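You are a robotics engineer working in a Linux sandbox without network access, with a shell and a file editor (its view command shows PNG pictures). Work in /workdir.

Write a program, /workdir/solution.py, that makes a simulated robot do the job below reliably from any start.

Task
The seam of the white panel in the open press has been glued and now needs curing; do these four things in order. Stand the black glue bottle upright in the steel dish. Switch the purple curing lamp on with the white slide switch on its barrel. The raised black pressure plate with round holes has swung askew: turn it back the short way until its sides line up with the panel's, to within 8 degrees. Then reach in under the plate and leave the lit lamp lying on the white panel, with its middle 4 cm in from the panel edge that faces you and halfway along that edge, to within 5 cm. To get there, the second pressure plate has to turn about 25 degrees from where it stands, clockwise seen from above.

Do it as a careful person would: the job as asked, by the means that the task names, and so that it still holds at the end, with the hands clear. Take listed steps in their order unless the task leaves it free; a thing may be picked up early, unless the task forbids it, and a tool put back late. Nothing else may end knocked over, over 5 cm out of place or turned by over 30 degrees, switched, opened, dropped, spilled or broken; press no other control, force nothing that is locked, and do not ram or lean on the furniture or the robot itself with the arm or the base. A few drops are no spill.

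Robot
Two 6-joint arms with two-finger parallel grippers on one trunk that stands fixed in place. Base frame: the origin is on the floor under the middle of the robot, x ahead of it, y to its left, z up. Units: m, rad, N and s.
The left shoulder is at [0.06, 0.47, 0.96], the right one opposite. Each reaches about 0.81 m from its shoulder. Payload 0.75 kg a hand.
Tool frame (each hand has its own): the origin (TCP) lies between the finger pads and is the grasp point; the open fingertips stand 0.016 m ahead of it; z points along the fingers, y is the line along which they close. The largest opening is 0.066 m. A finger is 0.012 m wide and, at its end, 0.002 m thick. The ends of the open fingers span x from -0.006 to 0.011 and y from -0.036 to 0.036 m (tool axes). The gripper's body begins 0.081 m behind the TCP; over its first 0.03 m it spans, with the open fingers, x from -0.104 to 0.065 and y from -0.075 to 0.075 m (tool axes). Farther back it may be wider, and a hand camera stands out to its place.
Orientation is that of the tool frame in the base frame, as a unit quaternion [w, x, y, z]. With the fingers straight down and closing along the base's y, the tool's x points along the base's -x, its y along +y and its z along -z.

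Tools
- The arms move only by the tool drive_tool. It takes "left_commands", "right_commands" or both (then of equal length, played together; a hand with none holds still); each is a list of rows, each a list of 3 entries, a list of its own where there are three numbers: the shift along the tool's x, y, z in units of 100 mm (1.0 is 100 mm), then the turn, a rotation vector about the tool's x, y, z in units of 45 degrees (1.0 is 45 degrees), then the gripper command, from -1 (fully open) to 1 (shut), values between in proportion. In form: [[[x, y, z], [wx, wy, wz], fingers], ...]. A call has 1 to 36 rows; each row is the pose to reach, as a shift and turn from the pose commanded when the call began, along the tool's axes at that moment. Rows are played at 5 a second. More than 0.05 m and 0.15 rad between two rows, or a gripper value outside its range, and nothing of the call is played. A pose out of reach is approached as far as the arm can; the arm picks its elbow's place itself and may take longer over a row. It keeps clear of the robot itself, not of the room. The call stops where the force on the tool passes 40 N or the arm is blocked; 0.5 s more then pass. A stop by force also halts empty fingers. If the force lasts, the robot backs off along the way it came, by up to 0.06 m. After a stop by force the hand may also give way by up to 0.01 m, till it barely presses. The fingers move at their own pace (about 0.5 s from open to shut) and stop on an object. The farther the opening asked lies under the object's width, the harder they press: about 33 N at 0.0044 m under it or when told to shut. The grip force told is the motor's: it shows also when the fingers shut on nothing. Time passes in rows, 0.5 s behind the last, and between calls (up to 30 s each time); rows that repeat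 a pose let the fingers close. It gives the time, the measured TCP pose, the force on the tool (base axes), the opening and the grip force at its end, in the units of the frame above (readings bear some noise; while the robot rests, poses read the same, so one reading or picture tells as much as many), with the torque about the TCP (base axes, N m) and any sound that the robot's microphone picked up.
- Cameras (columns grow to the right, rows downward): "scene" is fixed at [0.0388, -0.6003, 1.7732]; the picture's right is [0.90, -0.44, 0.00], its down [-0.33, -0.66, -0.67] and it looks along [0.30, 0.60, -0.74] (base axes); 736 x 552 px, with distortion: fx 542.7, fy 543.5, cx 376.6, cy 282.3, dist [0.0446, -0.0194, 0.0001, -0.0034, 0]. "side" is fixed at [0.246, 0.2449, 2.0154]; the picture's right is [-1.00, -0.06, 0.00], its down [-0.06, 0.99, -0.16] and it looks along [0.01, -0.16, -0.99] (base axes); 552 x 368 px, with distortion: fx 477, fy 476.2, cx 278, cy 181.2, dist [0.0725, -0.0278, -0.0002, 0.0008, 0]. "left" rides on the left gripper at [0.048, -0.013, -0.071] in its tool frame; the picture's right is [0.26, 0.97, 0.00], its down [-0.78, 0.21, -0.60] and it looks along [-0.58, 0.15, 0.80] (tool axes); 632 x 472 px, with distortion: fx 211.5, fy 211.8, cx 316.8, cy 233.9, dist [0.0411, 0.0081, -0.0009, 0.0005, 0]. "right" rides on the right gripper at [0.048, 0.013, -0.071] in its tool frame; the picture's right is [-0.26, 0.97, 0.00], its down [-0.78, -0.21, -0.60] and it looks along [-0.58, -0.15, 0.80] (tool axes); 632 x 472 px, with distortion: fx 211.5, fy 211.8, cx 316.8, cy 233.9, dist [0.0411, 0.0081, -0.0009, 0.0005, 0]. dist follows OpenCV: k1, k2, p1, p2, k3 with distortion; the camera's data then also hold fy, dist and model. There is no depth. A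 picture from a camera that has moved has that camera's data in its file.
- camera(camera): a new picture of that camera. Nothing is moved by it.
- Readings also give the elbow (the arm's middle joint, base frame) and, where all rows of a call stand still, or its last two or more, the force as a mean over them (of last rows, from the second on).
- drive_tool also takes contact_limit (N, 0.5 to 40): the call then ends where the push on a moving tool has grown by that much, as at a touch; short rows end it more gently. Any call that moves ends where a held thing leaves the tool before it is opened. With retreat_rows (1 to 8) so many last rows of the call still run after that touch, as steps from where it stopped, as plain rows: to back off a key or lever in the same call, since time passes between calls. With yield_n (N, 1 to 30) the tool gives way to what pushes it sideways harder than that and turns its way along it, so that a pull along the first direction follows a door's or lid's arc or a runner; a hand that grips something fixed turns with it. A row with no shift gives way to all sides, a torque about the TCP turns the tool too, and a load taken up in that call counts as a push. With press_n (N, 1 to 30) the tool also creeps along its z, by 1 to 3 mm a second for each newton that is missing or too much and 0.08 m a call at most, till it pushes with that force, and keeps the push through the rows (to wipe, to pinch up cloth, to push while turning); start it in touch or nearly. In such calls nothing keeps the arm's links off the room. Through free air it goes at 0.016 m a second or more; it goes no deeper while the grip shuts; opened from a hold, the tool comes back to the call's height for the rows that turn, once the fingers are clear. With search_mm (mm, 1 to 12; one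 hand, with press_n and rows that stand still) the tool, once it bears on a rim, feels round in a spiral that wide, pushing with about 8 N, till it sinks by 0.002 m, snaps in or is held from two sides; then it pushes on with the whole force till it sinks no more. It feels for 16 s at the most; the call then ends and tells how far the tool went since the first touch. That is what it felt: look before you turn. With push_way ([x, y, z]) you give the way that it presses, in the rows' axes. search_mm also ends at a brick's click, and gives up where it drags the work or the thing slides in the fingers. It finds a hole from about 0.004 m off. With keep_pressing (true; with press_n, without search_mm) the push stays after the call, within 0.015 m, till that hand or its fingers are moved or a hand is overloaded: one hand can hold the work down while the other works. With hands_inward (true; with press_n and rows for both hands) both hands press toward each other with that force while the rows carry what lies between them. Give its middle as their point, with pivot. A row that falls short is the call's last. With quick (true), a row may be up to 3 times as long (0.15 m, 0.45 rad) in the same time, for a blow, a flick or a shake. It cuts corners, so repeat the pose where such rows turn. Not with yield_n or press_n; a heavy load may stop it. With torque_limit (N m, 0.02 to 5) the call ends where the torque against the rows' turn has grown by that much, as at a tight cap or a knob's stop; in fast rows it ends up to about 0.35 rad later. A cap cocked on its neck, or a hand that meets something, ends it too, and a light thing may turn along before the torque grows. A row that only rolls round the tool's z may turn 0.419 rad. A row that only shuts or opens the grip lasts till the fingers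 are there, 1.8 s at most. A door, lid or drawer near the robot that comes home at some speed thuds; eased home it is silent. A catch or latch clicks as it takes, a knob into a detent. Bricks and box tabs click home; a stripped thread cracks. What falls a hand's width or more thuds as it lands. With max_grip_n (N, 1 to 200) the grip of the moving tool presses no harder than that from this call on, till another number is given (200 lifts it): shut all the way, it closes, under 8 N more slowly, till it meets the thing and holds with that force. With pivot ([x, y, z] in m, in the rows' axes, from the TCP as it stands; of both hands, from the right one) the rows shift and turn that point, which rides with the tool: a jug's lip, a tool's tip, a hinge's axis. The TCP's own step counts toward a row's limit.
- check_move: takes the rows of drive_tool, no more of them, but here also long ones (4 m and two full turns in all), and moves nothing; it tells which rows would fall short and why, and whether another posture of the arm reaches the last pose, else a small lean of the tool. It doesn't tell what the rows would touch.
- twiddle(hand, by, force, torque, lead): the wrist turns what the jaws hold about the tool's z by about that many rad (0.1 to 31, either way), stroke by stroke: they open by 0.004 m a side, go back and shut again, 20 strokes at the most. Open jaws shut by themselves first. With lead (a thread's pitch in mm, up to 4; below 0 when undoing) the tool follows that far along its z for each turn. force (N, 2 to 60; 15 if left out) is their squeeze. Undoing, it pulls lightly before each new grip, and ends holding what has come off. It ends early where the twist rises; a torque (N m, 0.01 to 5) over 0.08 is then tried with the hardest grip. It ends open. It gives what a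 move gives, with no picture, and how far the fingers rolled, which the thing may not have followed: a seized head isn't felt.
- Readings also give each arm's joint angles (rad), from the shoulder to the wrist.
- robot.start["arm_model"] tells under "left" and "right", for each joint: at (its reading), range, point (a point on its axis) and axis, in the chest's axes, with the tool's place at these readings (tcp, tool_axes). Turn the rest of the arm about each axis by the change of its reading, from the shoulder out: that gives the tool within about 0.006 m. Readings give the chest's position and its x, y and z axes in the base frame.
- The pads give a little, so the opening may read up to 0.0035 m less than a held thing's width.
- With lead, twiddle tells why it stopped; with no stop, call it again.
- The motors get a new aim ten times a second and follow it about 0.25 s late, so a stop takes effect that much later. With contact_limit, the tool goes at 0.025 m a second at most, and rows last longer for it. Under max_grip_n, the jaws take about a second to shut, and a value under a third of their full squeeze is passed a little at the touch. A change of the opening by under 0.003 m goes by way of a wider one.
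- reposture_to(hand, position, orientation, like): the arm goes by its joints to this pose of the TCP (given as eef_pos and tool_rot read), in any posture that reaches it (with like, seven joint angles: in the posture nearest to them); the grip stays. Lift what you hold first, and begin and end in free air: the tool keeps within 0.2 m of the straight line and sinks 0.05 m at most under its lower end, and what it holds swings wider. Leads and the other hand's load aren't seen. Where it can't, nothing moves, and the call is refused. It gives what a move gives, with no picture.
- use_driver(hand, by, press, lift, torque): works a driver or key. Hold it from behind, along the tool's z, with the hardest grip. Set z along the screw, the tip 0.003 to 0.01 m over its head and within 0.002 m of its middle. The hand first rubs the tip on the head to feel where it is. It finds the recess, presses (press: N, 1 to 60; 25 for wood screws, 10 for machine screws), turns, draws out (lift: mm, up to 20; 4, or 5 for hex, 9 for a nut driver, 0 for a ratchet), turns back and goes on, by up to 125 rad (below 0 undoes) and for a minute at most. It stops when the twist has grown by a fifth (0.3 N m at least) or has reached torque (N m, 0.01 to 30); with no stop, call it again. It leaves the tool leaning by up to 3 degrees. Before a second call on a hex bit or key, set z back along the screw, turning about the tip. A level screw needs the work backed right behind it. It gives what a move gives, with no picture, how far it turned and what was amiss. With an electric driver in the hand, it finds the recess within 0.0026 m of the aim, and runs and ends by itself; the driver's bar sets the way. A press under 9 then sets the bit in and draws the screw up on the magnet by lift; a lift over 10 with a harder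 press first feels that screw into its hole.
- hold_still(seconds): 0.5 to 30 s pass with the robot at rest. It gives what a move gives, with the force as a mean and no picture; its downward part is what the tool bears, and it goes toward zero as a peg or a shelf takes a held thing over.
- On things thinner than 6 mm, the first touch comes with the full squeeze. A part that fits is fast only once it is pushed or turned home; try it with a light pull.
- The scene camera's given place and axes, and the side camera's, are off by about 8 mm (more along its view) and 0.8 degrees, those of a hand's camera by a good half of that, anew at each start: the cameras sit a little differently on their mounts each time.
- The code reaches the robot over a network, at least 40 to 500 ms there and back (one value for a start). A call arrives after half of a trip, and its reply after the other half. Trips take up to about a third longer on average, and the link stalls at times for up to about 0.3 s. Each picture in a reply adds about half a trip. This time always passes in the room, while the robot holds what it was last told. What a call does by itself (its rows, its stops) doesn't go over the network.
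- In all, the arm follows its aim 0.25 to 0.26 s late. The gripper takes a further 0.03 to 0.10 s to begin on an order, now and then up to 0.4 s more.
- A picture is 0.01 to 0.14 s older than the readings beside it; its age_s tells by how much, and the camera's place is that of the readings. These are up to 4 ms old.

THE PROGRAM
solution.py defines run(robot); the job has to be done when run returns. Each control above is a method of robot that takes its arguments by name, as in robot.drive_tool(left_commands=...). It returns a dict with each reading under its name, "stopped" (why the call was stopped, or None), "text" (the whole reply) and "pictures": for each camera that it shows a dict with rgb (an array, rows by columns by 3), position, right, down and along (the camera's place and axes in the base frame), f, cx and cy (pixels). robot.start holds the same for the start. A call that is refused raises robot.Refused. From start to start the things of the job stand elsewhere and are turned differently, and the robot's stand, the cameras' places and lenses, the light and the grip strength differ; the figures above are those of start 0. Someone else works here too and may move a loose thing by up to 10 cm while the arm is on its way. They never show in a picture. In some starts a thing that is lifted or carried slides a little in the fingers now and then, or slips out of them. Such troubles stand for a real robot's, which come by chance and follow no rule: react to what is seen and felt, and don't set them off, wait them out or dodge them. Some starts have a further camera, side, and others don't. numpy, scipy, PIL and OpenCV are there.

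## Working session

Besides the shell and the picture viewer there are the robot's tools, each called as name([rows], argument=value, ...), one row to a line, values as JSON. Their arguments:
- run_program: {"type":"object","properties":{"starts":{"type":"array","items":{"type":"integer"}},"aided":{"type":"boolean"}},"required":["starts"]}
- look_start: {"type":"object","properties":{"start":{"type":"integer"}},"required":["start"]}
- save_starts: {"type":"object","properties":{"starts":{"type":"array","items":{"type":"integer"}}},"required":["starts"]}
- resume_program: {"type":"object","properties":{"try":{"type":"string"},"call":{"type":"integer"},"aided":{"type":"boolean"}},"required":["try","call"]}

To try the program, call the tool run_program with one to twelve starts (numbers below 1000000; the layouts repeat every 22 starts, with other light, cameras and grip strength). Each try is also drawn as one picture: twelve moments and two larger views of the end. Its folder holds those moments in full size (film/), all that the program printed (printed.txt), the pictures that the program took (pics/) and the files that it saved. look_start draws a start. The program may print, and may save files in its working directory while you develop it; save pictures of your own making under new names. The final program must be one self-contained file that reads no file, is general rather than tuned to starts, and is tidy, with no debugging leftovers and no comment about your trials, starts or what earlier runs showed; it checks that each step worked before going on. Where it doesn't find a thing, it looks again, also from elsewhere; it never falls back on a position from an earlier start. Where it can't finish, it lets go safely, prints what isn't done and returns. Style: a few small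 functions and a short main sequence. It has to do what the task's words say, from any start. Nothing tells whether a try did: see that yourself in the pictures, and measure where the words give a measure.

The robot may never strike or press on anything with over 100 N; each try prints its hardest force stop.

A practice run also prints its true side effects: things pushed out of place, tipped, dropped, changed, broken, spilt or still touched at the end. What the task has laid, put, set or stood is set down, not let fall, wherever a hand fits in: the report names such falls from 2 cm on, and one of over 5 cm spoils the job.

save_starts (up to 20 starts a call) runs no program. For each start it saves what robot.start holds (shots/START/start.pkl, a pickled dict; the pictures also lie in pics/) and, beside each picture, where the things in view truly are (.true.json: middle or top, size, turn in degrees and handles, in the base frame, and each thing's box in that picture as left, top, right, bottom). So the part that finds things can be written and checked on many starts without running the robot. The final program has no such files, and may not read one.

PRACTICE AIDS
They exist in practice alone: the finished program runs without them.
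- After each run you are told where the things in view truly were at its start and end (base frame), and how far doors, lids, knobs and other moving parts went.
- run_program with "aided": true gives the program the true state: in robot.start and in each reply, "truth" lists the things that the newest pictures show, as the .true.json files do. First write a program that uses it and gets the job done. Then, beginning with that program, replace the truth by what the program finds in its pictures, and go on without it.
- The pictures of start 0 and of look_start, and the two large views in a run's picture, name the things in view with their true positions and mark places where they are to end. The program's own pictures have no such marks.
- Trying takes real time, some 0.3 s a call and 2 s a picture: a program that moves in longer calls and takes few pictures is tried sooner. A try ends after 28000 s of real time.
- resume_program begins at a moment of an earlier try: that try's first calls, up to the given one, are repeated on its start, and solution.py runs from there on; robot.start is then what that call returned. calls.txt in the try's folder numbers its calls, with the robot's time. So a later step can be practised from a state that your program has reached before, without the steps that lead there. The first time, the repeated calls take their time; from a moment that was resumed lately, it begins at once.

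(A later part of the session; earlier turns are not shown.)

```bash
cd /workdir && cat dev/p6_find.py
```

```text
# ---------------------------------------------------------------- finding things

PLATE_ASKEW, CONVINCING = np.radians(25), 28


def choices(*values):
    """Every combination of the values, one array for each list."""
    return np.array(list(itertools.product(*values)), float).T


def fit_press(view, hiders, skew):
    """Search a picture for the press: quality of the fit, pose in the base frame, turn of the plate.

    `skew` is the angle by which the camera's stated axes are likely to be off.
    """
    still = seen_from(view.pose, [item for item in hiders if item[0] is not LENS])
    spread = np.diag([0.025, 0.025, 0.015, 0.04, 0.006, 0.006, 0.009, skew, skew, skew]) ** 2

    def layout(x):
        base = small_pose(x[4:]) @ inv(view.pose)
        press = base @ flat_pose(x[0], x[1], 0, x[2])
        return [(PRESS, press), (PLATE, press @ spin(2, x[3])), (STAND, base)] + still

    tried, fits = [], []
    for ahead, left in choices(np.arange(0.45, 0.72, 0.065), np.arange(-0.33, 0.3, 0.065)).T:
        anchor = np.r_[ahead, left, 0, PLATE_ASKEW, np.zeros(6)]
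        step, score = rough_fit(Match(view, layout, 2, anchor), spread, 8)
        tried.append((score, anchor + step))
    for _, x in sorted(tried, key=lambda item: -item[0])[:4]:
        prior = np.r_[x[:2], 0, PLATE_ASKEW, np.zeros(6)]
        x, left_open, _, _ = fine_fit(view, layout, 2, x, prior, spread, (10, 8, 6, 4))
        x += rough_fit(Match(view, layout, 3, x), left_open)[0]
        x, _, found, share = fine_fit(view, layout, 3, x, prior, spread)
        fits.append((found * (share - 0.4), flat_pose(x[0], x[1], 0, x[2]), x[3]))
    return max(fits, key=lambda fit: fit[0])


def locate(view, body, frame, leeway, scene, inner=np.eye(4)):
    """Fit a body that sits at `inner` in a frame whose likely error along and about its axes is `leeway`.

    Gives the body's pose and the evidence for it: outline points on edges less those that miss.
    """
    start, others = inv(view.pose) @ frame, seen_from(view.pose, scene)

    def layout(x):
        return [(body, start @ small_pose(x) @ inner)] + others

    x, _, found, share = search_fit(view, layout, 1, np.zeros(6), np.diag(leeway) ** 2, 25)
    return frame @ small_pose(x) @ inner, found * (2 - 1 / max(share, 0.1))


def shades(view, image, body, frame, scene):
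    """The median of an image over each part of a body in a view; NaN for the parts it does not show."""
    scene = seen_from(view.pose, [(body, frame)] + scene)
    pixels = view.pixels(apply(scene[0][1], body.skin))
    corners = np.clip([pixels.min(0), pixels.max(0)], 0, np.subtract(view.size, 1))
    pixels = np.random.default_rng(0).uniform(*corners, (2000, 2))
    label, values = first_hits(scene, view.rays(pixels))[2], sample(image, pixels[None])[0]
    return [np.median(values[label == part]) if (label == part).sum() > 8 else np.nan for part in range(len(body.parts))]


def flat_poses(xs, ys, height, yaws):
    x, y, yaw = choices(xs, ys, yaws)
    frames = spin(2, yaw)
    frames[:, :3, 3] = np.c_[x, y, np.full(len(x), height)]
    return frames


def headings(count):
    return np.arange(count) * 2 * np.pi / count


def table_lattice(pitch, turns):
    frames = flat_poses(np.arange(-0.27, 0.12, pitch), np.arange(-0.4, 0.44, pitch), TABLE_Z, headings(turns))
    return frames[PRESS.distance(frames[:, :3, 3] + 0.04 * UP, AMPLE) > 0.01]


def levelled(frame, height):
    return flat_pose(frame[0, 3], frame[1, 3], height, yaw_of(frame))


def find_dish(view, scene, last, _):
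    """The dish's pose from a vote of fine edges along its rim and floor circles, or None."""
    x, y = np.mgrid[-0.36:0.2:0.002, -0.48:0.52:0.002]
    ring = np.add.outer(np.arange(-44, 45), 1j * np.arange(-44, 45)) * 0.002
    detail, votes, shown = view.grey - cv2.GaussianBlur(view.grey, (0, 0), 3), 0, 0
    for radius, height in ((0.073, DISH_RIM), (0.063, DISH_FLOOR)):
        points = apply(inv(view.pose), np.dstack([x, y, np.full(x.shape, TABLE_Z + height)]))
        coarse = points[2::4, 2::4]
        free = first_hits(seen_from(view.pose, scene), coarse.reshape(-1, 3))[0].reshape(coarse.shape[:2]) > 1
        free = cv2.resize(cv2.erode(np.float32(free & view.shows(view.pixels(coarse))), None), x.shape[::-1])
        top = sample(detail, view.pixels(points))
        slope = (cv2.Sobel(top, -1, 0, 1) + 1j * cv2.Sobel(top, -1, 1, 0)) / 8
        weight = np.exp(-((abs(ring) - radius) / 0.002) ** 2)
        weight /= weight.sum()
        votes += fftconvolve(free * slope ** 2 / (abs(slope) ** 2 + 1e-4), weight * np.exp(-2j * np.angle(ring)), "same").real
        shown += fftconvolve(free, weight / 2, "same")
    votes *= ((x > -0.28) & (abs(y - 0.01) < 0.43)) / np.sqrt(np.maximum(shown, 0.2))
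    best = np.argmax(votes)
    frame = flat_pose(x.flat[best], y.flat[best], TABLE_Z)
    debug("dish", votes.flat[best], frame[:2, 3], shown.flat[best])
    return frame if votes.flat[best] > (0.56 if as_before(frame, last) else 0.68) else None


def as_before(frame, last, within=0.015):
    return last is not None and np.linalg.norm((frame - last)[:3, 3]) < within


def tipped(x, z, slope):
    """The pose of a bottle that rests on its foot's edge at (x, 0, z), its axis rising along x at a slope."""
    return pose((x, 0, z), (0, np.pi / 2 - slope, 0)) @ pose((-0.023, 0, 0))


def bottle_searches(scene):
    """Lattices of spots with the way the bottle may rest at them: standing or lying, in the dish or on the table."""
    standing, fallen = [(table_lattice(0.04, 1), np.eye(4))], [(table_lattice(0.04, 12), tipped(-0.06, 0, 0))]
    if DISH in dict(scene):
        spots = dict(scene)[DISH] @ spin(2, headings(16))
        standing.append((spots[::4], pose((0.02, 0, DISH_FLOOR))))
        leaning = [tipped(x, DISH_FLOOR, slope) for x, slope in ((-0.06, 0), (-0.035, 0.22), (-0.005, 0.38), (0.022, 0.56), (0.04, 0.78))]
        fallen += [(spots, inner) for inner in leaning]
    return standing, fallen


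def bottle_guesses(view, scene, searches):
    """The poses from some lattices at which the bottle's outline best lies on the picture's edges."""
    others, tried = seen_from(view.pose, scene), []
    for frames, inner in searches:
        middles = apply(inv(view.pose) @ frames @ inner, 0.06 * UP)[:, 0]
        for frame in frames[view.shows(view.pixels(middles), -20) & (first_hits(others, middles)[0] > 0.9)]:
            start = inv(view.pose) @ frame
            match = Match(view, lambda x: [(BOTTLE, start @ flat_pose(x[0], x[1], 0, x[2]) @ inner)] + others, 1, np.zeros(3))
            step, score = rough_fit(match, np.diag([0.018, 0.018, 0.12]) ** 2, 4)
            tried.append((score / (min(len(match.pixels), 200) + 30), frame @ flat_pose(step[0], step[1], 0, step[2]) @ inner))
    return [frame for _, frame in sorted(tried, key=lambda item: -item[0])[:7]]


def unspun(bottle):
    """A bottle's pose without its turn about its own axis."""
    foot, axis = bottle[:3, 3], bottle[:3, 2]
    return pose(foot) if axis[2] > 0.97 else flat_pose(*foot, np.arctan2(axis[1], axis[0])) @ spin(1, np.arccos(axis[2]))


def find_bottle(view, scene, last, widely):
    """The bottle's pose, near where it last was or else anywhere on the table, or None."""
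    def best_of(guesses):
        fits = [(None, CONVINCING)]
        for guess in guesses:
            centre, leeway = pose(apply(guess, 0.06 * UP)[0]), (0.007, 0.007, 0.003, 0.02, 0.02, 0.02)
            if guess[2, 2] < 0.97:
                leeway = (0.007, 0.007, 0.004, 0.06, 0.06, 0.09)
            frame, evidence = locate(view, BOTTLE, centre, leeway, scene, inv(centre) @ guess)
            foot, _, shoulder, _, cap = shades(view, view.grey, BOTTLE, frame, scene)
            if shoulder < 0.65 and (foot < 0.72 if np.isnan(cap) else cap > shoulder + 0.12):
                fits.append((unspun(frame), evidence + 8 * as_before(frame, last)))
        debug("bottle", len(guesses), sorted(round(fit[1]) for fit in fits[1:])[::-1])
        return max(fits, key=lambda fit: fit[1])[0]

    found = None if last is None else best_of([last])
    for searches in bottle_searches(scene) if widely else []:
        if found is None:
            found = best_of(bottle_guesses(view, scene, searches))
    return found


def purple_share(view, frames):
    """How much of the lamp's barrel would show purple at each pose, less the purple beyond its ends."""
    along = np.r_[np.linspace(-0.07, 0.035, 12), -0.095, 0.06]
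    points = apply(inv(view.pose) @ frames, np.c_[along, 0 * along, 0 * along + 0.013])
    return sample(view.purple, view.pixels(points)) @ np.r_[np.full(12, 1 / 12), -0.15, -0.15]


def switch_slide(view, lamp, scene):
    """How far the switch is slid, from 0 to 1, by where white shows on the purple barrel; NaN if the view does not tell."""
    ends = [seen_from(view.pose, [(SWITCH, lamp @ flat_pose(SWITCH_OFF + slide, 0)), (LAMP, lamp)] + scene) for slide in (0, SWITCH_TRAVEL)]
    corners = view.pixels(np.vstack([apply(end[0][1], SWITCH.skin) for end in ends]))
    pixels = np.random.default_rng(0).uniform(corners.min(0), corners.max(0), (1500, 2))
    off, on = (first_hits(end, view.rays(pixels))[2] for end in ends)
    telling = (np.minimum(off, on) == 0) & (np.maximum(off, on) == 100) & view.shows(pixels)
    if telling.mean() * np.ptp(corners, axis=0).prod() < 100:
        return np.nan
    return ((sample(view.purple, pixels[None])[0] < 0.5) == (on == 0))[telling].mean()


def lamp_roll(view, lamp, scene):
    """The quarter turns about its length that bring the lamp's switch to the top; None if the view does not tell.

    A top face without the switch is either the side with the bright lettering or the one with the dark vents.
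    """
    face = choices(np.arange(-0.04, 0.023, 0.001), np.arange(-0.003, 0.004, 0.001), [0.026]).T
    marked, plain, switch = face[:, 0] < -0.02, abs(face[:, 0] + 0.007) < 0.006, face[:, 0] > 0
    points = apply(inv(view.pose) @ lamp, face)
    pixels = view.pixels(points)
    purple, grey = (sample(image, pixels[None])[0] for image in (view.purple, view.grey))
    shown = view.shows(pixels) & (first_hits(seen_from(view.pose, scene), points)[0] > 0.98)
    if not shown.all() or purple.mean() < 0.2:
        return None
    return 0 if purple[switch].mean() < 0.85 else np.sign(grey[marked].mean() - grey[plain].mean())


def find_lamp(view, scene, last, widely):
    """The lamp's pose, near where it last was or else anywhere on the table or the panel, or None."""
    def best_of(guesses):
        fits = []
        for guess in guesses:
            for end in (np.eye(4), flat_pose(-0.0365, 0, 0, np.pi)):
                frame, evidence = locate(view, LAMP, guess @ end, (0.008, 0.008, 0.004, 0.015, 0.015, 0.08), scene)
                if shades(view, view.purple, LAMP, frame, scene)[0] > 0.5:
                    fits.append((levelled(frame, frame[2, 3]), evidence + 16 * as_before(frame, last)))
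        debug("lamp", sorted(round(fit[1]) for fit in fits)[::-1])
        frame, evidence = max(fits, key=lambda fit: fit[1], default=(None, 0))
        rivals = [rival + 12 for other, rival in fits if other[:3, 0] @ frame[:3, 0] < 0]
        return frame if evidence > max(rivals + [CONVINCING]) else None

    found = None if last is None else best_of([levelled(last, PANEL_Z if last[2, 3] > 0.9 else TABLE_Z)])
    across_panel = np.arange(-0.14, 0.14, 0.012)
    for frames in (table_lattice(0.012, 30), flat_poses(across_panel, across_panel, PANEL_Z, headings(30))) if widely else []:
        if found is None:
            shares = np.concatenate([purple_share(view, some) for some in np.array_split(frames, 4)])
            found = best_of([frames[index] for index in np.argsort(-shares)[:4] if shares[index] > 0.4])
    return found


def find_plate(view, scene, last, _):
    """The pressure plate's pose, or None."""
    frame, evidence = locate(view, PLATE, last, (0.0015, 0.0015, 0.0015, 0.003, 0.003, 0.12), scene)
    debug("plate", evidence, frame)
    return spin(2, yaw_of(frame)) if evidence > 40 else None
```

```bash
cd /workdir && cat dev/p7_task.py
```

```text
# ---------------------------------------------------------------- looking around

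FINDERS = {LAMP: find_lamp, DISH: find_dish, BOTTLE: find_bottle, PLATE: find_plate}
MIDDLES = {LAMP: (0, 0, 0.02), BOTTLE: (0, 0, 0.06), DISH: (0, 0, 0.04), PLATE: (-PLATE_HALF, 0, PLATE_Z)}
TABLE_SPOTS = {"left": [(-0.15, 0.27), (-0.17, 0.1), (-0.02, 0.27), (-0.18, -0.05)],
               "right": [(-0.17, -0.06), (-0.2, -0.22), (-0.17, 0.1), (-0.17, 0.25)]}


class Places(dict):
    """The pose of each known body in the press's frame, and what else is known of the things."""

    def __init__(self):
        super().__init__({PRESS: np.eye(4), STAND: np.eye(4)})
        self.set_down = set()  # bodies that last left a hand on purpose
        self.lit = False  # whether the lamp's switch has been seen on, and not doubted since
        self.roll = 0  # quarter turns that would bring the lamp's switch to the top


def middle(body, places):
    return apply(places[body], np.array(MIDDLES[body]))[0]


def around_it(body, view, places):
    return [item for item in places.items() if item[0] is not body] + view.hiders


def in_sight(view, point, scene):
    point = apply(inv(view.pose), point)
    return np.linalg.norm(point) < 0.35 and view.shows(view.pixels(point), 20)[0] and first_hits(seen_from(view.pose, scene), point)[0][0] > 0.9


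def follow_hold(arm, view):
    """Bring the pose of the held thing in the hand up to date."""
    body, inner = arm.held
    if not arm.has_hold_of(body):
        raise Setback("the thing has slipped from its grip")
    scene = around_it(body, view, arm.places)
    steady, slid = (locate(view, body, arm.tool(), (0.005, 0.001, 0.005, 0.02, turn, 0.02), scene, inner) for turn in (0.04, 0.2))
    frame, evidence = slid if slid[1] > steady[1] + 10 else steady
    debug("hand", [steady[1], slid[1]], pose_vector(inv(arm.tool()) @ frame @ inv(inner)) * [1000, 1000, 1000, 57, 57, 57])
    if evidence > CONVINCING:
        arm.held = (body, inv(arm.tool()) @ frame)
    view.hiders.append((body, arm.tool() @ arm.held[1]))


def inspect_lamp(view, places):
    """Note which way up the lamp lies and whether it can still count as lit; gives the switch's slide."""
    scene = around_it(LAMP, view, places)
    roll = lamp_roll(view, places[LAMP], scene)
    places.roll = places.roll if roll is None else roll
    slide = np.nan if places.roll else switch_slide(view, places[LAMP], scene)
    places.lit = places.lit and not places.roll and not slide < 0.6
    debug("roll", places.roll, -9 if roll is None else roll, slide)
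    return slide


def observe(arm, *wanted):
    """Look with a hand camera and bring the places and the hold up to date. The view's `seen` lists the bodies found."""
    view, places = arm.look(), arm.places
    view.seen, in_hand = [], [hand.held[0] for hand in (arm, arm.other) if hand.held]
    if arm.held:
        follow_hold(arm, view)
    for body, find in FINDERS.items():
        if arm.calibrated and body not in in_hand:
            scene = around_it(body, view, places)
            widely = body in wanted or body not in places or in_sight(view, middle(body, places), scene)
            frame = find(view, scene, places.get(body), widely)
            if frame is not None:
                debug("seen", body, frame, places)
                places[body] = frame
                view.seen.append(body)
    view.slide = inspect_lamp(view, places) if LAMP in view.seen else np.nan
    return view


def viewpoint(arm, target, distance, avoid=()):
    """A posture from which the hand camera shows a point well, away from earlier camera positions."""
    yaw, pitch, roll, scale = choices(np.radians(range(-100, 101, 20)), np.radians(range(5, 96, 15)), [0, np.pi], [0.85, 1, 1.25])
    tools = aim(np.zeros(3), yaw, pitch, roll)
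    sight = apply(arm.mount, unit(np.array([0, -0.45, 1])) * distance * scale[:, None])
    tools[:, :3, 3] = target - np.einsum("nij,nj->ni", tools[:, :3, :3], sight)
    eyes, joints = (tools @ arm.mount)[:, :3, 3], arm.reach(tools)
    hiders = [(body, arm.places[body]) for body in (PRESS, PLATE)] + arm.other.bodies()
    probes = target + 0.05 * np.r_[np.eye(3), -np.eye(3)[:2]] + 0.005 * UP
    shown = np.mean([first_hits(seen_from(pose(probe), hiders), eyes - probe)[0] > 1 for probe in probes], 0)
    worth = 3 * shown - 2 * abs(unit(eyes - target)[:, 2] - 0.7) - 0.1 * abs(joints - arm.joints).sum(1)
    for eye in avoid:
        worth -= 2 * np.exp(-(np.linalg.norm(eyes - eye, axis=1) / 0.1) ** 2)
    room = arm.clearance(joints)
    if room.max() < 0.025:
        raise NoWay(f"the {arm.name} hand has no place to look from")
    return joints[np.argmax(np.where(room >= 0.025, worth, -np.inf))]


def scan(arm, *wanted):
    """Look with one hand from one place after another until each wanted body has been seen afresh; gives those not seen."""
    missing, eyes = set(wanted), []
    spots = [np.r_[spot, TABLE_Z + 0.03] for spot in TABLE_SPOTS[arm.name]]
    arm.grip(OPEN)
    for count in range(len(spots) + 2):
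        known = [middle(body, arm.places) for body in wanted if body in missing and body in arm.places]
        try:
            arm.go(viewpoint(arm, known[0] if known and count < 2 else spots[count % len(spots)], 0.24, eyes))
        except NoWay:
            continue
        view = observe(arm, *missing)
        eyes.append(view.pose[:3, 3])
        missing -= set(view.seen)
        if not missing:
            break
    return missing


def survey(arm, *wanted):
    """See the wanted bodies afresh, with one hand's camera or else the other's."""
    for hand in (arm, arm.other):
        hand.other.park()
        wanted = scan(hand, *wanted)
        if not wanted:
            return
    raise Setback("a thing is nowhere to be seen")


def nearest_arm(arms, body):
    places = arms[0].places
    if body not in places:
        return arms[body is LAMP]
    return min(arms, key=lambda arm: np.linalg.norm(arm.shoulder[:2, 3] - places[body][:2, 3]))


# ---------------------------------------------------------------- picking up and putting down


class Grips:
    """Ways to take a body: tool poses in its frame before and after the fingers have aligned it, and their drawbacks."""

    def __init__(self, body, before, after, costs, opening, standoff):
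        self.body, self.before, self.after, self.costs = body, before, after, costs
        self.opening, self.standoff = opening, standoff


class Goals:
    """Poses at which a body may be put, their drawbacks, the height to come down from, and what it may stand in."""

    def __init__(self, frames, costs, hover, touching=()):
        self.frames, self.costs, self.hover, self.touching = frames, costs, hover, list(touching)


def lowest(body, frame):
    return apply(frame, body.skin)[:, 2].min()


def bottle_grips():
    height, yaw, pitch, roll, short = choices([0.06, 0.074], np.radians(range(0, 360, 10)), np.radians([8, 14, 20, 26, 32, 40, 48]), [0, np.pi], [0, 0.006])
    tools = aim(height[:, None] * UP, yaw, pitch, roll)
    tools[:, :3, 3] -= short[:, None] * tools[:, :3, 2]
    return Grips(BOTTLE, tools, tools, 0.6 * short + 0.005 * abs(pitch - 0.5), OPEN, 0.06)


def lamp_grips(spots, pitches, ends, opening=0.048):
    along, pitch, end, roll, lean, skew = choices(spots, np.radians(pitches), ends, [0, np.pi], [-0.22, 0, 0.22], [-0.25, 0, 0.25])
    points = np.c_[along, 0 * along, 0.004 + 0.016 * np.sin(pitch) + 0.006 * np.cos(pitch)]
    after, before = aim(points, end, pitch, roll), spin(2, skew) @ spin(0, lean) @ aim(np.zeros(3), end, pitch, roll)
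    before[:, :3, 3] = points + 0.012 * abs(lean)[:, None] * UP
    return Grips(LAMP, before, after, 0.04 * abs(lean) + 0.02 * abs(skew) + 0.04 * abs(along) + 0.01 * (along > 0.04), opening, 0.045)


def pick_room(arm, grips, frame):
    """The room that each grip leaves on the way in; fingertips close to the support count as little room."""
    tools, floor = frame @ grips.before, lowest(grips.body, frame)
    contact = dict(opening=grips.opening, touching=[grips.body], floor=floor)
    tips = apply(tools, box((-0.0017, 0.0079), (-grips.opening / 2, grips.opening / 2), [0.016]))[..., 2].min(1)
    return np.min([arm.room(tools, backed(tools, grips.standoff / 2), **contact),
                   arm.room(backed(tools, grips.standoff), **contact) + 0.004, 8 * (tips - floor) + 0.005], 0)


def put_room(arm, grips, hold, goals):
    tools = goals.frames @ hold
    contact = dict(opening=grips.opening, held=(grips.body, inv(hold)), touching=goals.touching, floor=lowest(grips.body, goals.frames[0]))
    return np.minimum(arm.room(tools, raised(tools, goals.hover), **contact), arm.room(backed(tools, grips.standoff), **contact))


def best_goal(arm, grips, hold, goals, start, needed):
    """The worth and the pose of the roomiest goal that the wrist comes to from a tool pose without winding round."""
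    room = put_room(arm, grips, hold, goals)
    winding = abs(arm.reach(goals.frames @ hold) - arm.reach(start)).max(1)
    worth = np.where((room > needed) & ((winding < 2.6) | (grips.body is LAMP)), room - goals.costs - 0.002 * winding, -np.inf)
    return worth.max(), goals.frames[np.argmax(worth)]


def plan_move(arms, grips, goals, needed):
    """The arm and the grip's index that bring a body to one of the goals with most room, or None."""
    frame, options = arms[0].places[grips.body], []
    for arm in arms:
        room = pick_room(arm, grips, frame)
        order = [index for index in np.argsort(grips.costs - room) if room[index] > needed]
        for index in order[:20] + order[20::1 + len(order) // 30]:
            worth, goal = best_goal(arm, grips, grips.after[index], goals, frame @ grips.after[index], needed)
            if worth > -np.inf:
                options.append((min(room[index], worth + 0.005) + 0.3 * worth - grips.costs[index], arm, index, goal))
    for worth, arm, index, goal in sorted(options, key=lambda option: -option[0])[:8]:
        hold = grips.after[index]
        try:
            ends = arm.reach(np.array([raised(frame @ grips.before[index], 0.008), raised(goal @ hold, goals.hover)]))
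            arm.route(*ends, opening=WIDTHS[grips.body], held=(grips.body, inv(hold)), floor=TABLE_Z)
            debug("plan", arm, worth, frame @ grips.before[index], goal)
            return arm, index
        except Setback:
            continue
    return None


def approach(arm, body, pose_on_body, opening, standoff):
    """Bring the tool to a standoff from its pose on a body, and see on the way that the body is still where it was."""
    arm.other.park()
    planned, roll = arm.places[body], arm.places.roll
    arm.grip(opening)
    for share in (0.65, 1):
        arm.go(arm.reach(standoff(planned @ pose_on_body)), share)
        view = observe(arm, body)
        if np.linalg.norm(pose_vector(inv(planned) @ arm.places[body]) * [1, 1, 1, 0.08, 0.08, 0.08]) > 0.02:
            raise Setback("the thing has been moved")
        if arm.places.roll != roll:
            raise Setback("the lamp lies another way up than it seemed")
    if body not in view.seen:
        raise Setback("the thing is not in front of the hand")
    return view


def pick_up(arm, grips, index):
    body, places = grips.body, arm.places
    approach(arm, body, grips.before[index], grips.opening, lambda tool: backed(tool, grips.standoff))
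    tool = places[body] @ grips.before[index]
    arm.settle(backed(tool, grips.standoff / 2), 0.003)
    arm.settle(tool)
    arm.grip(0)
    debug("grip", arm)
    if not arm.has_hold_of(body):
        raise Setback("the fingers missed")
    arm.held = (body, inv(grips.after[index]))
    del places[body]
    places.set_down.discard(body)
    arm.glide(raised(arm.tool(), 0.008))


def still_there(witness, bodies):
    """Whether a free hand's camera finds the bodies where they were."""
    before = dict(witness.places)
    if bodies and scan(witness, *bodies):
        raise Setback("the place to put the thing is not to be seen")
    witness.park()
    return all(as_before(witness.places[body], before[body], 0.022) for body in bodies)


def touch_down(arm, goal, hover):
    """Lower the held body by feel from above a pose; says whether it rests at about that pose."""
    tool = goal @ inv(arm.held[1])
    arm.settle(raised(tool, hover), 0.004)
    eased = arm.press_down(tool, 5, 0.02)
    if eased is not None and arm.tool()[2, 3] < tool[2, 3] + 0.012:
        arm.drive([eased])
        observe(arm)
        if (arm.tool() @ arm.held[1])[:3, 2] @ goal[:3, 2] > 0.985:
            return True
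    arm.glide(raised(tool, hover))
    return False


def put_down(arm, grips, goals_now):
    """Carry the held body to the best of the goals, looking again on the way; set it down and draw back."""
    for _ in range(10):
        observe(arm)
        goals, hold = goals_now(), inv(arm.held[1])
        worth, goal = best_goal(arm, grips, hold, goals, arm.tool(), -0.002)
        if worth == -np.inf:
            raise Setback("there is no room to put the thing down")
        above = raised(goal @ hold, goals.hover)
        if arm.miss(above) > 0.015:
            arm.go(arm.reach(above), 0.6 if arm.miss(above) > 0.16 else 1, floor=TABLE_Z)
        elif still_there(arm.other, goals.touching) and touch_down(arm, goal, goals.hover):
            arm.held, arm.places[grips.body] = None, unspun(goal) if grips.body is BOTTLE else goal
            arm.places.set_down.add(grips.body)
            arm.grip(grips.opening)
            arm.glide(backed(arm.tool(), grips.standoff))
            return
    raise Setback("the thing does not get to its place")


def move(arms, grips, goals_now, needed):
    """Take a body to one of the goals if there is a way with the needed room; says whether there was."""
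    plan = plan_move(arms, grips, goals_now(), needed)
    if plan:
        pick_up(plan[0], grips, plan[1])
        put_down(plan[0], grips, goals_now)
    return bool(plan)


# ---------------------------------------------------------------- the four steps

LAMP_GOAL = np.array([-PANEL_HALF + 0.04, 0.0])
BOTTLE_GRIPS = bottle_grips()
REAR_GRIPS = lamp_grips([-0.06], [40, 44, 48, 53], [0])
ANY_GRIPS = lamp_grips([-0.062, -0.04, -0.015, 0.01, 0.028, 0.058], [40, 46, 53, 62, 75, 90], [0, np.pi])
SIDE_GRIPS = lamp_grips([-0.062, -0.04, -0.015, 0.058], [40, 46, 53, 62, 75, 90], [0, np.pi])
TOP_GRIPS = lamp_grips([-0.035, -0.018], [80, 90], [0, np.pi], 0.038)
OPEN_TABLE = flat_poses([-0.21, -0.23], np.arange(-0.25, 0.21, 0.05), TABLE_Z, headings(18))


def stand_bottle(arms):
    places = arms[0].places

    def in_dish():
        frames = places[DISH] @ raised(spin(2, headings(30)), DISH_FLOOR)
        return Goals(frames, np.zeros(len(frames)), 0.055, [DISH])

    survey(nearest_arm(arms, BOTTLE), BOTTLE, DISH, *([] if LAMP in places else [LAMP]))
    if not bottle_stands(places) and move(arms, BOTTLE_GRIPS, in_dish, 0.002):
        survey(nearest_arm(arms, BOTTLE), BOTTLE, DISH)


def bottle_stands(places):
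    return (BOTTLE in places.set_down and places[BOTTLE][2, 2] > 0.97
            and np.linalg.norm((places[BOTTLE] - places[DISH])[:2, 3]) < 0.045)


def fetch_lamp(arms):
    """Lay the lamp out in the open, turned so that a hand can take it from behind and bring it to the panel."""
    places, frames = arms[0].places, OPEN_TABLE[OPEN_TABLE[:, 0, 0] > -0.2]
    worth = np.full(len(frames), -np.inf)
    for arm, hold in itertools.product(arms, REAR_GRIPS.after[REAR_GRIPS.costs == REAR_GRIPS.costs.min()][:6]):
        room = put_room(arm, REAR_GRIPS, hold, Goals(frames, 0, 0.02))
        winding = abs(arm.reach(frames @ hold) - arm.reach(flat_pose(*LAMP_GOAL, PANEL_Z + 0.015) @ hold)).max(1)
        worth = np.fmax(worth, np.where(room > 0.011, room - 0.004 * winding, np.nan))
    frames, worth = frames[worth > -1], worth[worth > -1]
    costs = 0.02 * np.linalg.norm((frames - places[LAMP])[:, :2, 3], axis=1) + 0.7 * (0.02 - worth)
    if not len(frames) or not move(arms, SIDE_GRIPS if places.roll else ANY_GRIPS, lambda: Goals(frames, costs, 0.015), 0.002):
        raise Setback("no way to take the lamp")
    survey(nearest_arm(arms, LAMP), LAMP)


def right_lamp(arms):
    """Take the lamp that lies on its side, and set it down on an edge, rolled so far back that it settles upright."""
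    places = arms[0].places
    frames = OPEN_TABLE @ pose(0.019 * UP, (0.93 * places.roll, 0, 0)) @ pose(-0.013 * UP)
    costs = 0.02 * np.linalg.norm((frames - places[LAMP])[:, :2, 3], axis=1)
    if move(arms, TOP_GRIPS, lambda: Goals(frames, costs, 0.015), 0.004):
        places.roll = 0
        survey(nearest_arm(arms, LAMP), LAMP)
    else:
        fetch_lamp(arms)


def fingertip_poses(point, yaw, pitch, roll, push):
    """Tool poses with the shut fingers' foremost corner in the push direction at a point."""
    tools = aim(point, yaw, pitch, roll)
    corners = box((-0.0017, 0.0079), (-0.003, 0.003), [0.016])
    weights = np.exp((push @ tools[:, :3, :3]) @ corners.T / 0.001)
    tools[:, :3, 3] -= np.einsum("nij,nj->ni", tools[:, :3, :3], weights @ corners / weights.sum(1, keepdims=True))
    return tools


def plan_switch(arms):
    """The arm, and the tool's pose on the lamp, that press on the switch with most room, or None."""
    lamp = arms[0].places[LAMP]
    yaw, pitch, roll = np.radians(choices(range(0, 360, 15), [50, 60, 70, 80], range(0, 360, 30)))
    tools = fingertip_poses((SWITCH_OFF, 0, SWITCH_TOP), yaw, pitch, roll, -UP)
    eyes = (tools @ arms[0].mount)[:, :3, 3]
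    costs = 0.015 * (1.4 - pitch) + 0.02 * (1 - unit(eyes)[:, 2])
    rooms = np.array([np.minimum(arm.room(lamp @ tools, lamp @ flat_pose(0.015, 0) @ tools, opening=0, touching=[LAMP], floor=TABLE_Z),
                                 arm.room(raised(lamp @ tools, 0.035), opening=OPEN, touching=[LAMP])) for arm in arms])
    which, index = np.unravel_index(np.argmax(np.where(rooms > 0.01, rooms - costs, -1)), rooms.shape)
    debug("plan", arms[which], rooms[which, index], lamp @ tools[index], lamp)
    return (arms[which], tools[index]) if rooms[which, index] > 0.01 else None


def stroke_switch(arm, on_switch):
    """Press the shut fingertips on the switch and draw them toward the lamp's tip."""
    tool, way = arm.places[LAMP] @ on_switch, arm.places[LAMP][:3, 0]
    arm.grip(0)
    arm.settle(raised(tool, 0.012))
    if arm.press_down(tool, 13, 0.007) is None:
        raise Setback("the fingers missed the switch")
    arm.inch(way, SWITCH_TRAVEL + 0.005)
    arm.inch(unit(UP + 0.3 * way), 0.005)
    arm.glide(raised(arm.tool(), 0.025))
    arm.grip(OPEN)


def light_lamp(arms):
    places = arms[0].places
    survey(nearest_arm(arms, LAMP), LAMP)
    if places.roll:
        right_lamp(arms)
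        return
    plan = plan_switch(arms)
    if not plan:
        fetch_lamp(arms)
        plan = plan_switch(arms)
    if not plan:
        raise Setback("no way to reach the switch")
    arm, on_switch = plan
    view = approach(arm, LAMP, on_switch, OPEN, lambda tool: raised(tool, 0.035))
    for _ in range(2):
        debug("switch", view.slide)
        if LAMP in view.seen and not places.roll and not view.slide > 0.8:
            stroke_switch(arm, on_switch)
            view = observe(arm, LAMP)
    debug("switch", view.slide)
    places.lit = view.slide > 0.8


def push_plate(arms, goal):
    """Push the near side of the plate, at the end that stands out, as far as turns it to an angle; gives the arm."""
    places = arms[0].places
    askew = yaw_of(places[PLATE])
    for arm in arms:
        arm.park()
    yaw, pitch, roll = np.radians(choices(range(-30, 31, 10), [0, 10, 20], range(0, 360, 45)))
    tools = fingertip_poses((-PLATE_TOUCH, 0.095 * np.sign(askew), PLATE_Z), yaw, pitch, roll, np.array([1.0, 0, 0]))
    before = places[PLATE] @ flat_pose(-0.035, 0) @ tools
    rooms = np.array([arm.room(before, places[PLATE] @ tools, opening=0, touching=[PLATE]) for arm in arms])
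    stretch = np.nan_to_num([np.maximum(1.3 - arm.reach(tools)[:, 2], 0) for arm in arms], nan=10)
    which, index = np.unravel_index(np.argmax(rooms - 0.03 * stretch - 0.01 * abs(yaw) - 0.01 * abs(pitch - 0.2)), rooms.shape)
    if rooms[which, index] < 0.005:
        raise NoWay("no way to reach the plate")
    arm, tool = arms[which], tools[index]
    debug("plan", arm, rooms[which][index], tool, np.eye(4))
    arm.grip(0)
    arm.go(arm.reach(before[index]))
    observe(arm)
    arm.settle(places[PLATE] @ flat_pose(-0.01, 0) @ tool)
    for turn in np.r_[np.linspace(askew, goal, 2 + int(abs(askew) / 0.08))[1:], goal, goal]:
        if (spin(2, turn) @ tool - arm.tool())[0, 3] > 0.0015:
            arm.glide(spin(2, turn) @ tool, 0.006)
            debug("push", arm, spin(2, turn) @ tool)
        places[PLATE] = spin(2, turn)
    arm.glide(flat_pose(-0.05, 0) @ arm.tool())
    return arm


def square_plate(arms):
    """Push and look until the plate is square; what one push falls short or goes too far is made up for in the next."""
    places, further = arms[0].places, 0.0
    for _ in range(3):
        askew = yaw_of(places[PLATE])
        survey(push_plate(arms, -further * np.sign(askew)) if abs(askew) > np.radians(3) else nearest_arm(arms, LAMP), PLATE)
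        if abs(yaw_of(places[PLATE])) < np.radians(3):
            break
        further = np.clip(further + yaw_of(places[PLATE]) * np.sign(askew), -0.1, 0.1)


def plate_is_square(places):
    return PLATE in places and abs(yaw_of(places[PLATE])) < np.radians(5)


def lay_lamp(arms):
    places = arms[0].places

    def on_panel():
        frames = flat_poses(LAMP_GOAL[0] + np.array([0, 0.005]), LAMP_GOAL[1:], PANEL_Z, np.radians(range(-40, 41, 10)))
        return Goals(frames, 0.003 * abs(frames[:, 1, 0]) - 0.5 * (frames[:, 0, 3] - LAMP_GOAL[0]), 0.015)

    survey(nearest_arm(arms, LAMP), LAMP)
    if not places.lit:
        light_lamp(arms)
    elif not lamp_lies(places):
        if not move(arms, REAR_GRIPS, on_panel, 0.01 if places[LAMP][2, 3] < 0.9 else 0.002):
            fetch_lamp(arms)
            move(arms, REAR_GRIPS, on_panel, 0.002)
        survey(nearest_arm(arms, LAMP), LAMP)


def lamp_lies(places):
    return (LAMP in places.set_down and abs(places[LAMP][2, 3] - PANEL_Z) < 0.012
            and np.linalg.norm(places[LAMP][:2, 3] - LAMP_GOAL) < 0.035)


# ---------------------------------------------------------------- setting up, recovering, the main sequence

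FIXED = ("scene", "side")


def give_up_hold(arm, opening):
    """Lower whatever is between the fingers until it rests, open them, and expect the thing right below."""
    if arm.held:
        with suppress(Setback):
            if arm.opening > 0.01:
                arm.press_down(arm.tool(), 5, arm.tool()[2, 3] - TABLE_Z - 0.01)
        body, frame = arm.held[0], arm.tool() @ arm.held[1]
        over_panel = frame[2, 3] > 0.95 and abs(frame[:2, 3]).max() < PANEL_HALF + 0.02
        arm.held, arm.places[body] = None, levelled(frame, PANEL_Z if over_panel else TABLE_Z)
        arm.grip(opening)


def let_go(arm):
    """Set down what the hand still holds, at the nearest free spot of the table or else right below, and draw the hand back."""
    if arm.held:
        grips = BOTTLE_GRIPS if arm.held[0] is BOTTLE else ANY_GRIPS
        nearby = 0.05 * np.linalg.norm((OPEN_TABLE - arm.tool())[:, :2, 3], axis=1)
        try:
            arm.drive([arm.command] * 3)
            put_down(arm, grips, lambda: Goals(OPEN_TABLE, nearby, 0.015))
        except Setback:
            give_up_hold(arm, grips.opening)
    if arm.calibrated and arm.clearance(arm.joints[None])[0] < 0.015:
        arm.grip(max(arm.fingers, 0.048) if arm.opening > 0.005 else 0)
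        ways = np.array([backed(arm.tool(), 0.04), raised(arm.tool(), 0.04), flat_pose(-0.04, 0) @ arm.tool()])
        arm.glide(ways[np.argmax(arm.clearance(arm.reach(ways)))])


def find_press(arms):
    """Find the press with the fixed cameras, or else with all cameras after swinging the hands inward."""
    robot, places = arms[0].robot, arms[0].places
    names = [name for name in FIXED if name in robot.start["pictures"]]
    for swing in (1, 1, -2):
        hiders = arms[0].bodies() + arms[1].bodies()
        fits = [fit_press(View(robot.camera(camera=name)["pictures"][name]), hiders, 0.008 if name in FIXED else 0.04) for name in names]
        quality, press, askew = max(fits, key=lambda fit: fit[0])
        debug("press", quality, press[:2, 3], np.degrees(askew))
        if quality > 35:
            places.update({STAND: inv(press), PLATE: spin(2, askew)})
            return True
        names = list(robot.start["pictures"])
        for arm in arms:
            arm.follow([arm.joints - swing * np.array([0.2 * arm.side, 0.05, 0, 0, 0.1, 0])], 0.02)
    return False


def take_bearings(arms):
    """Find the press, and have each hand's camera find out from it where the hand truly is."""
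    if PLATE not in arms[0].places and not find_press(arms):
        raise Setback("the press is not to be seen")
    for arm in arms:
        if not arm.calibrated:
            arm.park()
            observe(arm)
        if not arm.calibrated:
            scan(arm, PLATE)
    if not all(arm.calibrated for arm in arms):
        raise Setback("a hand's camera does not recognise the press")


def carry_out(work, holds, arms):
    """Work at a step until it has gone through and is seen to hold, getting clear after each setback; says whether it does."""
    for _ in range(10):
        try:
            work(arms)
            if holds(arms[0].places):
                return True
        except Setback as setback:
            print(f"Setback: {setback}.")
            for arm in arms:
                with suppress(Setback):
                    let_go(arm)
    return False


STEPS = [("finding the press", take_bearings, lambda places: PLATE in places),
         ("standing the glue bottle in the dish", stand_bottle, bottle_stands),
         ("switching the lamp on", light_lamp, lambda places: places.lit),
         ("lining the plate up with the panel", square_plate, plate_is_square),
         ("laying the lamp on the panel", lay_lamp, lamp_lies)]


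def run(robot):
    """Take the steps in their order, going back to any that is later seen to have come undone."""
    places = Places()
    arms = [Arm(robot, name, places) for name in ("left", "right")]
    arms[0].other, arms[1].other = arms[1], arms[0]
    for name, work, holds in 2 * STEPS:
        debug("step", name)
        if not holds(places) and not carry_out(work, holds, arms):
            print("Not done:", "; ".join(step for step, _, done in STEPS if step == name or not done(places)))
            break
    for arm in arms:
        with suppress(Setback):
            if arm.calibrated:
                arm.park()
```

```bash
cd /workdir && cat dev/dbg.py dev/tap.py dev/ed.py dev/sim.py dev/sim2.py dev/ev.py; cat dev/s1.txt dev/s2.txt
```

```text
import pickle, warnings
warnings.filterwarnings("ignore", "Gimbal")
LOG = []
NAMES = {LAMP: "lamp", BOTTLE: "bottle", DISH: "dish", PLATE: "plate"}
def say(*a):
    LOG.append(("say", " ".join(map(str, a))))
def ypr(T):
    return Rotation.from_matrix(T[:3, :3] @ TOOL_AXES[:3, :3].T).as_euler("ZYX", degrees=True).round()
def debug(kind, *a):
    if kind == "look":
        arm, view, before, found, share = a
        d = pose_vector(inv(before) @ arm.tool())
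        LOG.append(("view", arm.name, view.pose, view.hiders and [(0, f) for _, f in view.hiders], {NAMES.get(b, "press" if b is PRESS else "stand"): f for b, f in arm.places.items()}, arm.held and (NAMES[arm.held[0]], arm.tool() @ arm.held[1]), arm.tool()))
        say("look", sum(e[0] == "view" for e in LOG) - 1, arm.name[0], arm.tool()[:3, 3].round(3), ypr(arm.tool()), "d", round(np.linalg.norm(d[:3]) * 1000, 1), round(np.linalg.norm(d[3:]) * 57.3, 1), round(found), round(share, 2))
    elif kind == "settle":
        say("settle", a[2], round(a[0].miss(a[1]) * 1000, 1), (a[0].friction * 1000).round())
    elif kind == "route":
        if len(a[2]) > 2: say("route", a[1], len(a[2]))
    elif kind == "plan":
        say("plan", a[0].name, round(a[1] * 1000), a[2][:3, 3].round(3), ypr(a[2]), "to", a[3][:3, 3].round(3), round(np.degrees(yaw_of(a[3]))))
    elif kind == "seen":
        b, f, places = a
        say("  seen", NAMES[b], f[:3, 3].round(3), round(np.degrees(yaw_of(f)), 1), round(f[2, 2], 2))
    elif kind == "down":
        say("down", ((a[0].tool()[:3, 3] - a[1]) * 1000).round(1), round(a[2] * 1000))
    elif kind == "push":
        say("push", ((a[0].tool() - a[1])[:3, 3] * 1000).round(1))
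    elif kind == "step":
        say("PRINT STEP", a[0])
    elif kind == "grip":
        say("grip", a[0].opening)
    elif kind == "plate":
        say("    plate", round(a[0]), round(np.degrees(yaw_of(a[1])), 1))
    elif kind in ("bottle", "lamp", "dish"):
        say("    " + kind, *[np.round(v, 2).tolist() for v in a])
    else:
        say(kind, *[np.round(v, 1 if kind == "hand" else 2).tolist() for v in a])
class Tap:
    def __init__(self, robot):
        self.robot, self.start, self.truth = robot, robot.start, robot.start.get("truth")
        self.Refused = robot.Refused
    def __getattr__(self, name):
        def call(**k):
            r = getattr(self.robot, name)(**k)
            LOG.append((name, k, r))
            if r.get("truth"): self.truth = r["truth"]
            if r.get("stopped"): say("STOPPED", r["text"][:400])
            return r
        return call
def named(things):
    o = {}
    for t in things:
        for k, n in dict(bottle='glue bottle', dish='dish', lamp='curing lamp', plate='pressure plate', panel='cover panel', switch='lamp switch').items():
            if t['name'].endswith(n): o[k] = t
    return o
def true_places(things):
    tr = named(things); base = inv(flat_pose(*tr['panel']['centre'][:2]))
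    places = {PRESS: np.eye(4), STAND: base, PLATE: flat_pose(0, 0, 0, np.radians(tr['plate']['now']))}
    for k, b in (('bottle', BOTTLE), ('dish', DISH), ('lamp', LAMP)):
        if k in tr: places[b] = base @ flat_pose(*tr[k]['centre'][:2], .8, np.radians(tr[k]['yaw']))
    return places

plain_run, plain_print = run, print
def print(*a):
    say("PRINT", *a)
    if not str(a[0]).startswith("STEP"): plain_print(*a)
def run(robot):
    try:
        plain_run(Tap(robot))
    finally:
        pickle.dump((robot.start, LOG), open("log.pkl", "wb"))
        open("say.txt", "w").write("\n".join(e[1] for e in LOG if e[0] == "say"))
def sub(f,a,b):
    f='/workdir/dev/'+f;s=open(f).read();assert s.count(a)==1,(f,a,s.count(a));open(f,'w').write(s.replace(a,b))
def between(f,a,b,new):
    f='/workdir/dev/'+f;s=open(f).read();assert s.count(a)==1,(f,a,s.count(a));i=s.index(a);j=s.index(b,i+1) if b else len(s);open(f,'w').write(s[:i]+new+s[j:])
# offline planning test with perfect perception
from mock import *
import types,os
g=load('p6_find.py','p7_task.py','dbg.py');globals().update(g)
S=types.SimpleNamespace()
def observe(arm,*w):
    arm.calibrated=True
    for b,f in S.true.items():
        if b not in arm.places and b not in S.taken: arm.places[b]=f;arm.places.roll=int(os.environ.get('ROLL',0))
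    if LAMP in arm.places: arm.places[LAMP]=levelled(arm.places[LAMP],.8 if arm.places[LAMP][2,3]<.9 else PANEL_Z)
    return types.SimpleNamespace(seen=list(FINDERS),pose=arm.tool()@arm.mount,slide=float(S.on))
def grip(s,o):
    if o==s.fingers: return
    s.fingers=o;s.drive([s.command]*4)
    if o==0:
        for b,w in((BOTTLE,.045),(LAMP,.024)):
            if b in s.places and b.distance(apply(inv(s.places[b]),s.tool()[:3,3]),.03)[0]<.002: s.opening=s.fingers=w;S.taken.add(b)
def press_down(s,t,e,l):
    s.glide(t);S.on=S.on or e>10;return s.command
def cm(s,v): return inv(s.tool())@s.places[STAND]@v.pose
g.update(observe=observe,fit_press=lambda *a:(100,inv(S.true[STAND]),np.radians(25)),FRICTION=np.full(6,1e-5))
Arm.grip=grip;Arm.press_down=press_down;Arm.calibrated_mount=cm
def one(n,jitter=None,verbose=False):
    rb=Mock(g,n%22);S.true=true_places(rb.start['truth']);S.taken=set();S.on=False;del LOG[:]
    if jitter: jitter(S.true)
    g['print']=lambda *a:say('PRINT',*a);t=time.time()
    try: g['run'](rb)
    except Exception as e: say('PRINT crash',repr(e))
    L=[e[1] for e in LOG if e[0]=='say']
    if verbose: print('\n'.join(l for l in L if not l.startswith(('settle','push'))))
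    print(n,f'{time.time()-t:.0f}s rows {rb.rows}',' '.join({'plan':lambda w:w[1][0]+w[2],'route':lambda w:'' if w[1]=='0.029' else '('+w[1][2:]+')','PRINT':lambda w:'|' if w[1]=='STEP' else ' '.join(w[1:])}[l.split()[0]](l.split()) for l in L if l.startswith(('plan','PRINT','route'))).replace('  ',' ')[:200],flush=True)
if __name__=='__main__':
    for n in map(int,sys.argv[1:]): one(n,verbose=len(sys.argv)==2)
# carries in the offline sim: length, tilt, height, nearness to the edge
from sim import *
pf=Arm.follow;C=[]
def follow(s,path,pace):
    if s.held and len(path)>10:
        F=s.tool(np.array(path))@s.held[1];C.append((s.held[0] is LAMP,F))
    elif not s.held and C and C[-1] is not None: C.append(None)
    pf(s,path,pace)
Arm.follow=follow
import io,contextlib
for n in map(int,sys.argv[1:]):
    del C[:]
    with contextlib.redirect_stdout(io.StringIO()) as o: one(n)
    out=[];cur=[]
    for c in C+[None]:
        if c is None:
            if cur:
                F=np.vstack([f for _,f in cur]);P=F[:,:3,3]
                out.append(f"{'L' if cur[0][0] else 'B'} len{np.linalg.norm(np.diff(P,axis=0),axis=1).sum():.2f} tilt{np.degrees(np.arccos(F[:,2,2].min().clip(-1,1))):.0f} z{P[:,2].max():.2f} x{P[:,0].min():.3f}")
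            cur=[]
        else: cur.append(c)
    print(n,o.getvalue().split()[1],' | '.join(out),'Setback' in o.getvalue() or '',flush=True)
# ev.py RUN.. : per try: looks, rejected looks, big corrections, jumps of things between sightings, misses, peak force
import pickle,sys,glob,re,numpy as np
for pat in sys.argv[1:]:
  for d in sorted(glob.glob(f'/workdir/runs/{pat}*')):
    L=open(d+'/say.txt').read().split('\n');last={};out=[];n=-1;big=[]
    for l in L:
        w=l.split()
        if l.startswith('look'):
            n=int(w[1])
            if float(w[-4])>9 and n>1: big.append(f'{n}:{w[-4]}/{w[-2]}/{w[-1]}')
        if l.startswith('grip'): last.pop('bottle' if float(w[1])>.035 else 'lamp',None)
        m=re.match(r'  seen (lamp|dish|bottle) \[(.*)\]',l)
        if m:
            p=np.array(m[2].split(),float)
            if m[1] in last and np.linalg.norm(p-last[m[1]])>.016: out.append(f'{n}:{m[1]}{np.round((p-last[m[1]])*1000).astype(int).tolist()}')
            last[m[1]]=p
        if l.startswith('switch'): out.append('sw'+w[1])
        if l.startswith('down'): out.append('dn'+re.findall(r'[-\d.]+',l)[2]+'/'+w[-1])
    st,G=pickle.load(open(d+'/log.pkl','rb'))
    F=max(np.linalg.norm(e[2][h+'_contact_force']) for e in G if e[0]=='drive_tool' for h in('left','right'))
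    print(d[14:],n+1,f'F{F:.0f}',' '.join(out),'| big',' '.join(big))
0 9s B len0.22 tilt5 z0.88 x-0.202 | L len0.41 tilt40 z0.98 x-0.243 | L len0.44 tilt17 z1.02 x-0.230 
1 12s B len0.32 tilt8 z0.89 x-0.192 | L len0.48 tilt68 z0.99 x-0.243 | L len0.48 tilt8 z1.03 x-0.235 
2 14s B len0.30 tilt11 z0.89 x-0.198 | L len0.47 tilt51 z0.92 x-0.232 | L len0.76 tilt40 z1.08 x-0.245 
3 11s B len0.33 tilt16 z0.89 x-0.230 | L len0.32 tilt15 z0.89 x-0.251 | L len0.70 tilt24 z1.08 x-0.230 
4 14s B len0.28 tilt5 z0.88 x-0.241 | L len0.63 tilt62 z0.98 x-0.233 | L len0.41 tilt4 z1.02 x-0.237 
5 8s B len0.32 tilt8 z0.88 x-0.233 | L len0.11 tilt5 z0.82 x-0.230 | L len0.49 tilt3 z1.02 x-0.238 
6 11s B len0.26 tilt5 z0.88 x-0.108 | L len1.02 tilt70 z1.17 x-0.247 | L len0.42 tilt13 z1.04 x-0.247 
7 9s B len0.26 tilt9 z0.88 x-0.114 | L len0.12 tilt1 z0.82 x-0.255 | L len0.42 tilt2 z1.02 x-0.230 
8 11s B len0.15 tilt8 z0.89 x-0.262 | L len0.11 tilt7 z0.82 x-0.232 | L len0.50 tilt9 z1.04 x-0.230 
9 18s B len0.23 tilt10 z0.88 x-0.254 | L len0.65 tilt55 z0.99 x-0.253 | L len0.64 tilt68 z1.04 x-0.259 
10 17s B len0.28 tilt4 z0.87 x-0.188 | L len0.24 tilt6 z0.82 x-0.263 | L len0.61 tilt23 z1.05 x-0.230 
11 11s B len0.28 tilt5 z0.88 x-0.139 | L len0.06 tilt1 z0.82 x-0.210 | L len0.49 tilt6 z1.04 x-0.245 
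12 11s B len0.28 tilt3 z0.89 x-0.238 | L len0.44 tilt59 z0.98 x-0.245 | L len0.40 tilt10 z1.03 x-0.241 
13 14s B len0.29 tilt7 z0.88 x-0.182 | L len0.65 tilt29 z0.87 x-0.250 | L len0.36 tilt2 z1.02 x-0.240 
14 10s B len0.23 tilt6 z0.88 x-0.230 | L len0.44 tilt54 z0.95 x-0.249 | L len0.37 tilt6 z1.02 x-0.230 
15 10s B len0.25 tilt7 z0.89 x-0.257 | L len0.98 tilt83 z1.14 x-0.237 | L len0.43 tilt5 z1.02 x-0.230 
16 9s B len0.36 tilt12 z0.90 x-0.219 | L len0.24 tilt2 z0.82 x-0.210 | L len0.54 tilt16 z1.02 x-0.217 
17 11s B len0.12 tilt8 z0.89 x-0.257 | L len0.70 tilt74 z1.11 x-0.245 | L len0.42 tilt6 z1.03 x-0.230 
18 7s B len0.36 tilt7 z0.88 x-0.220 | L len0.42 tilt7 z1.02 x-0.223 
19 8s B len0.36 tilt9 z0.88 x-0.258 | L len0.38 tilt5 z1.02 x-0.263 
20 13s B len0.19 tilt4 z0.87 x-0.100 | L len0.24 tilt8 z0.82 x-0.252 | L len0.41 tilt6 z1.03 x-0.234 
21 10s B len0.32 tilt10 z0.89 x-0.233 | L len0.15 tilt6 z0.84 x-0.238 | L len0.45 tilt10 z1.04 x-0.235 
```

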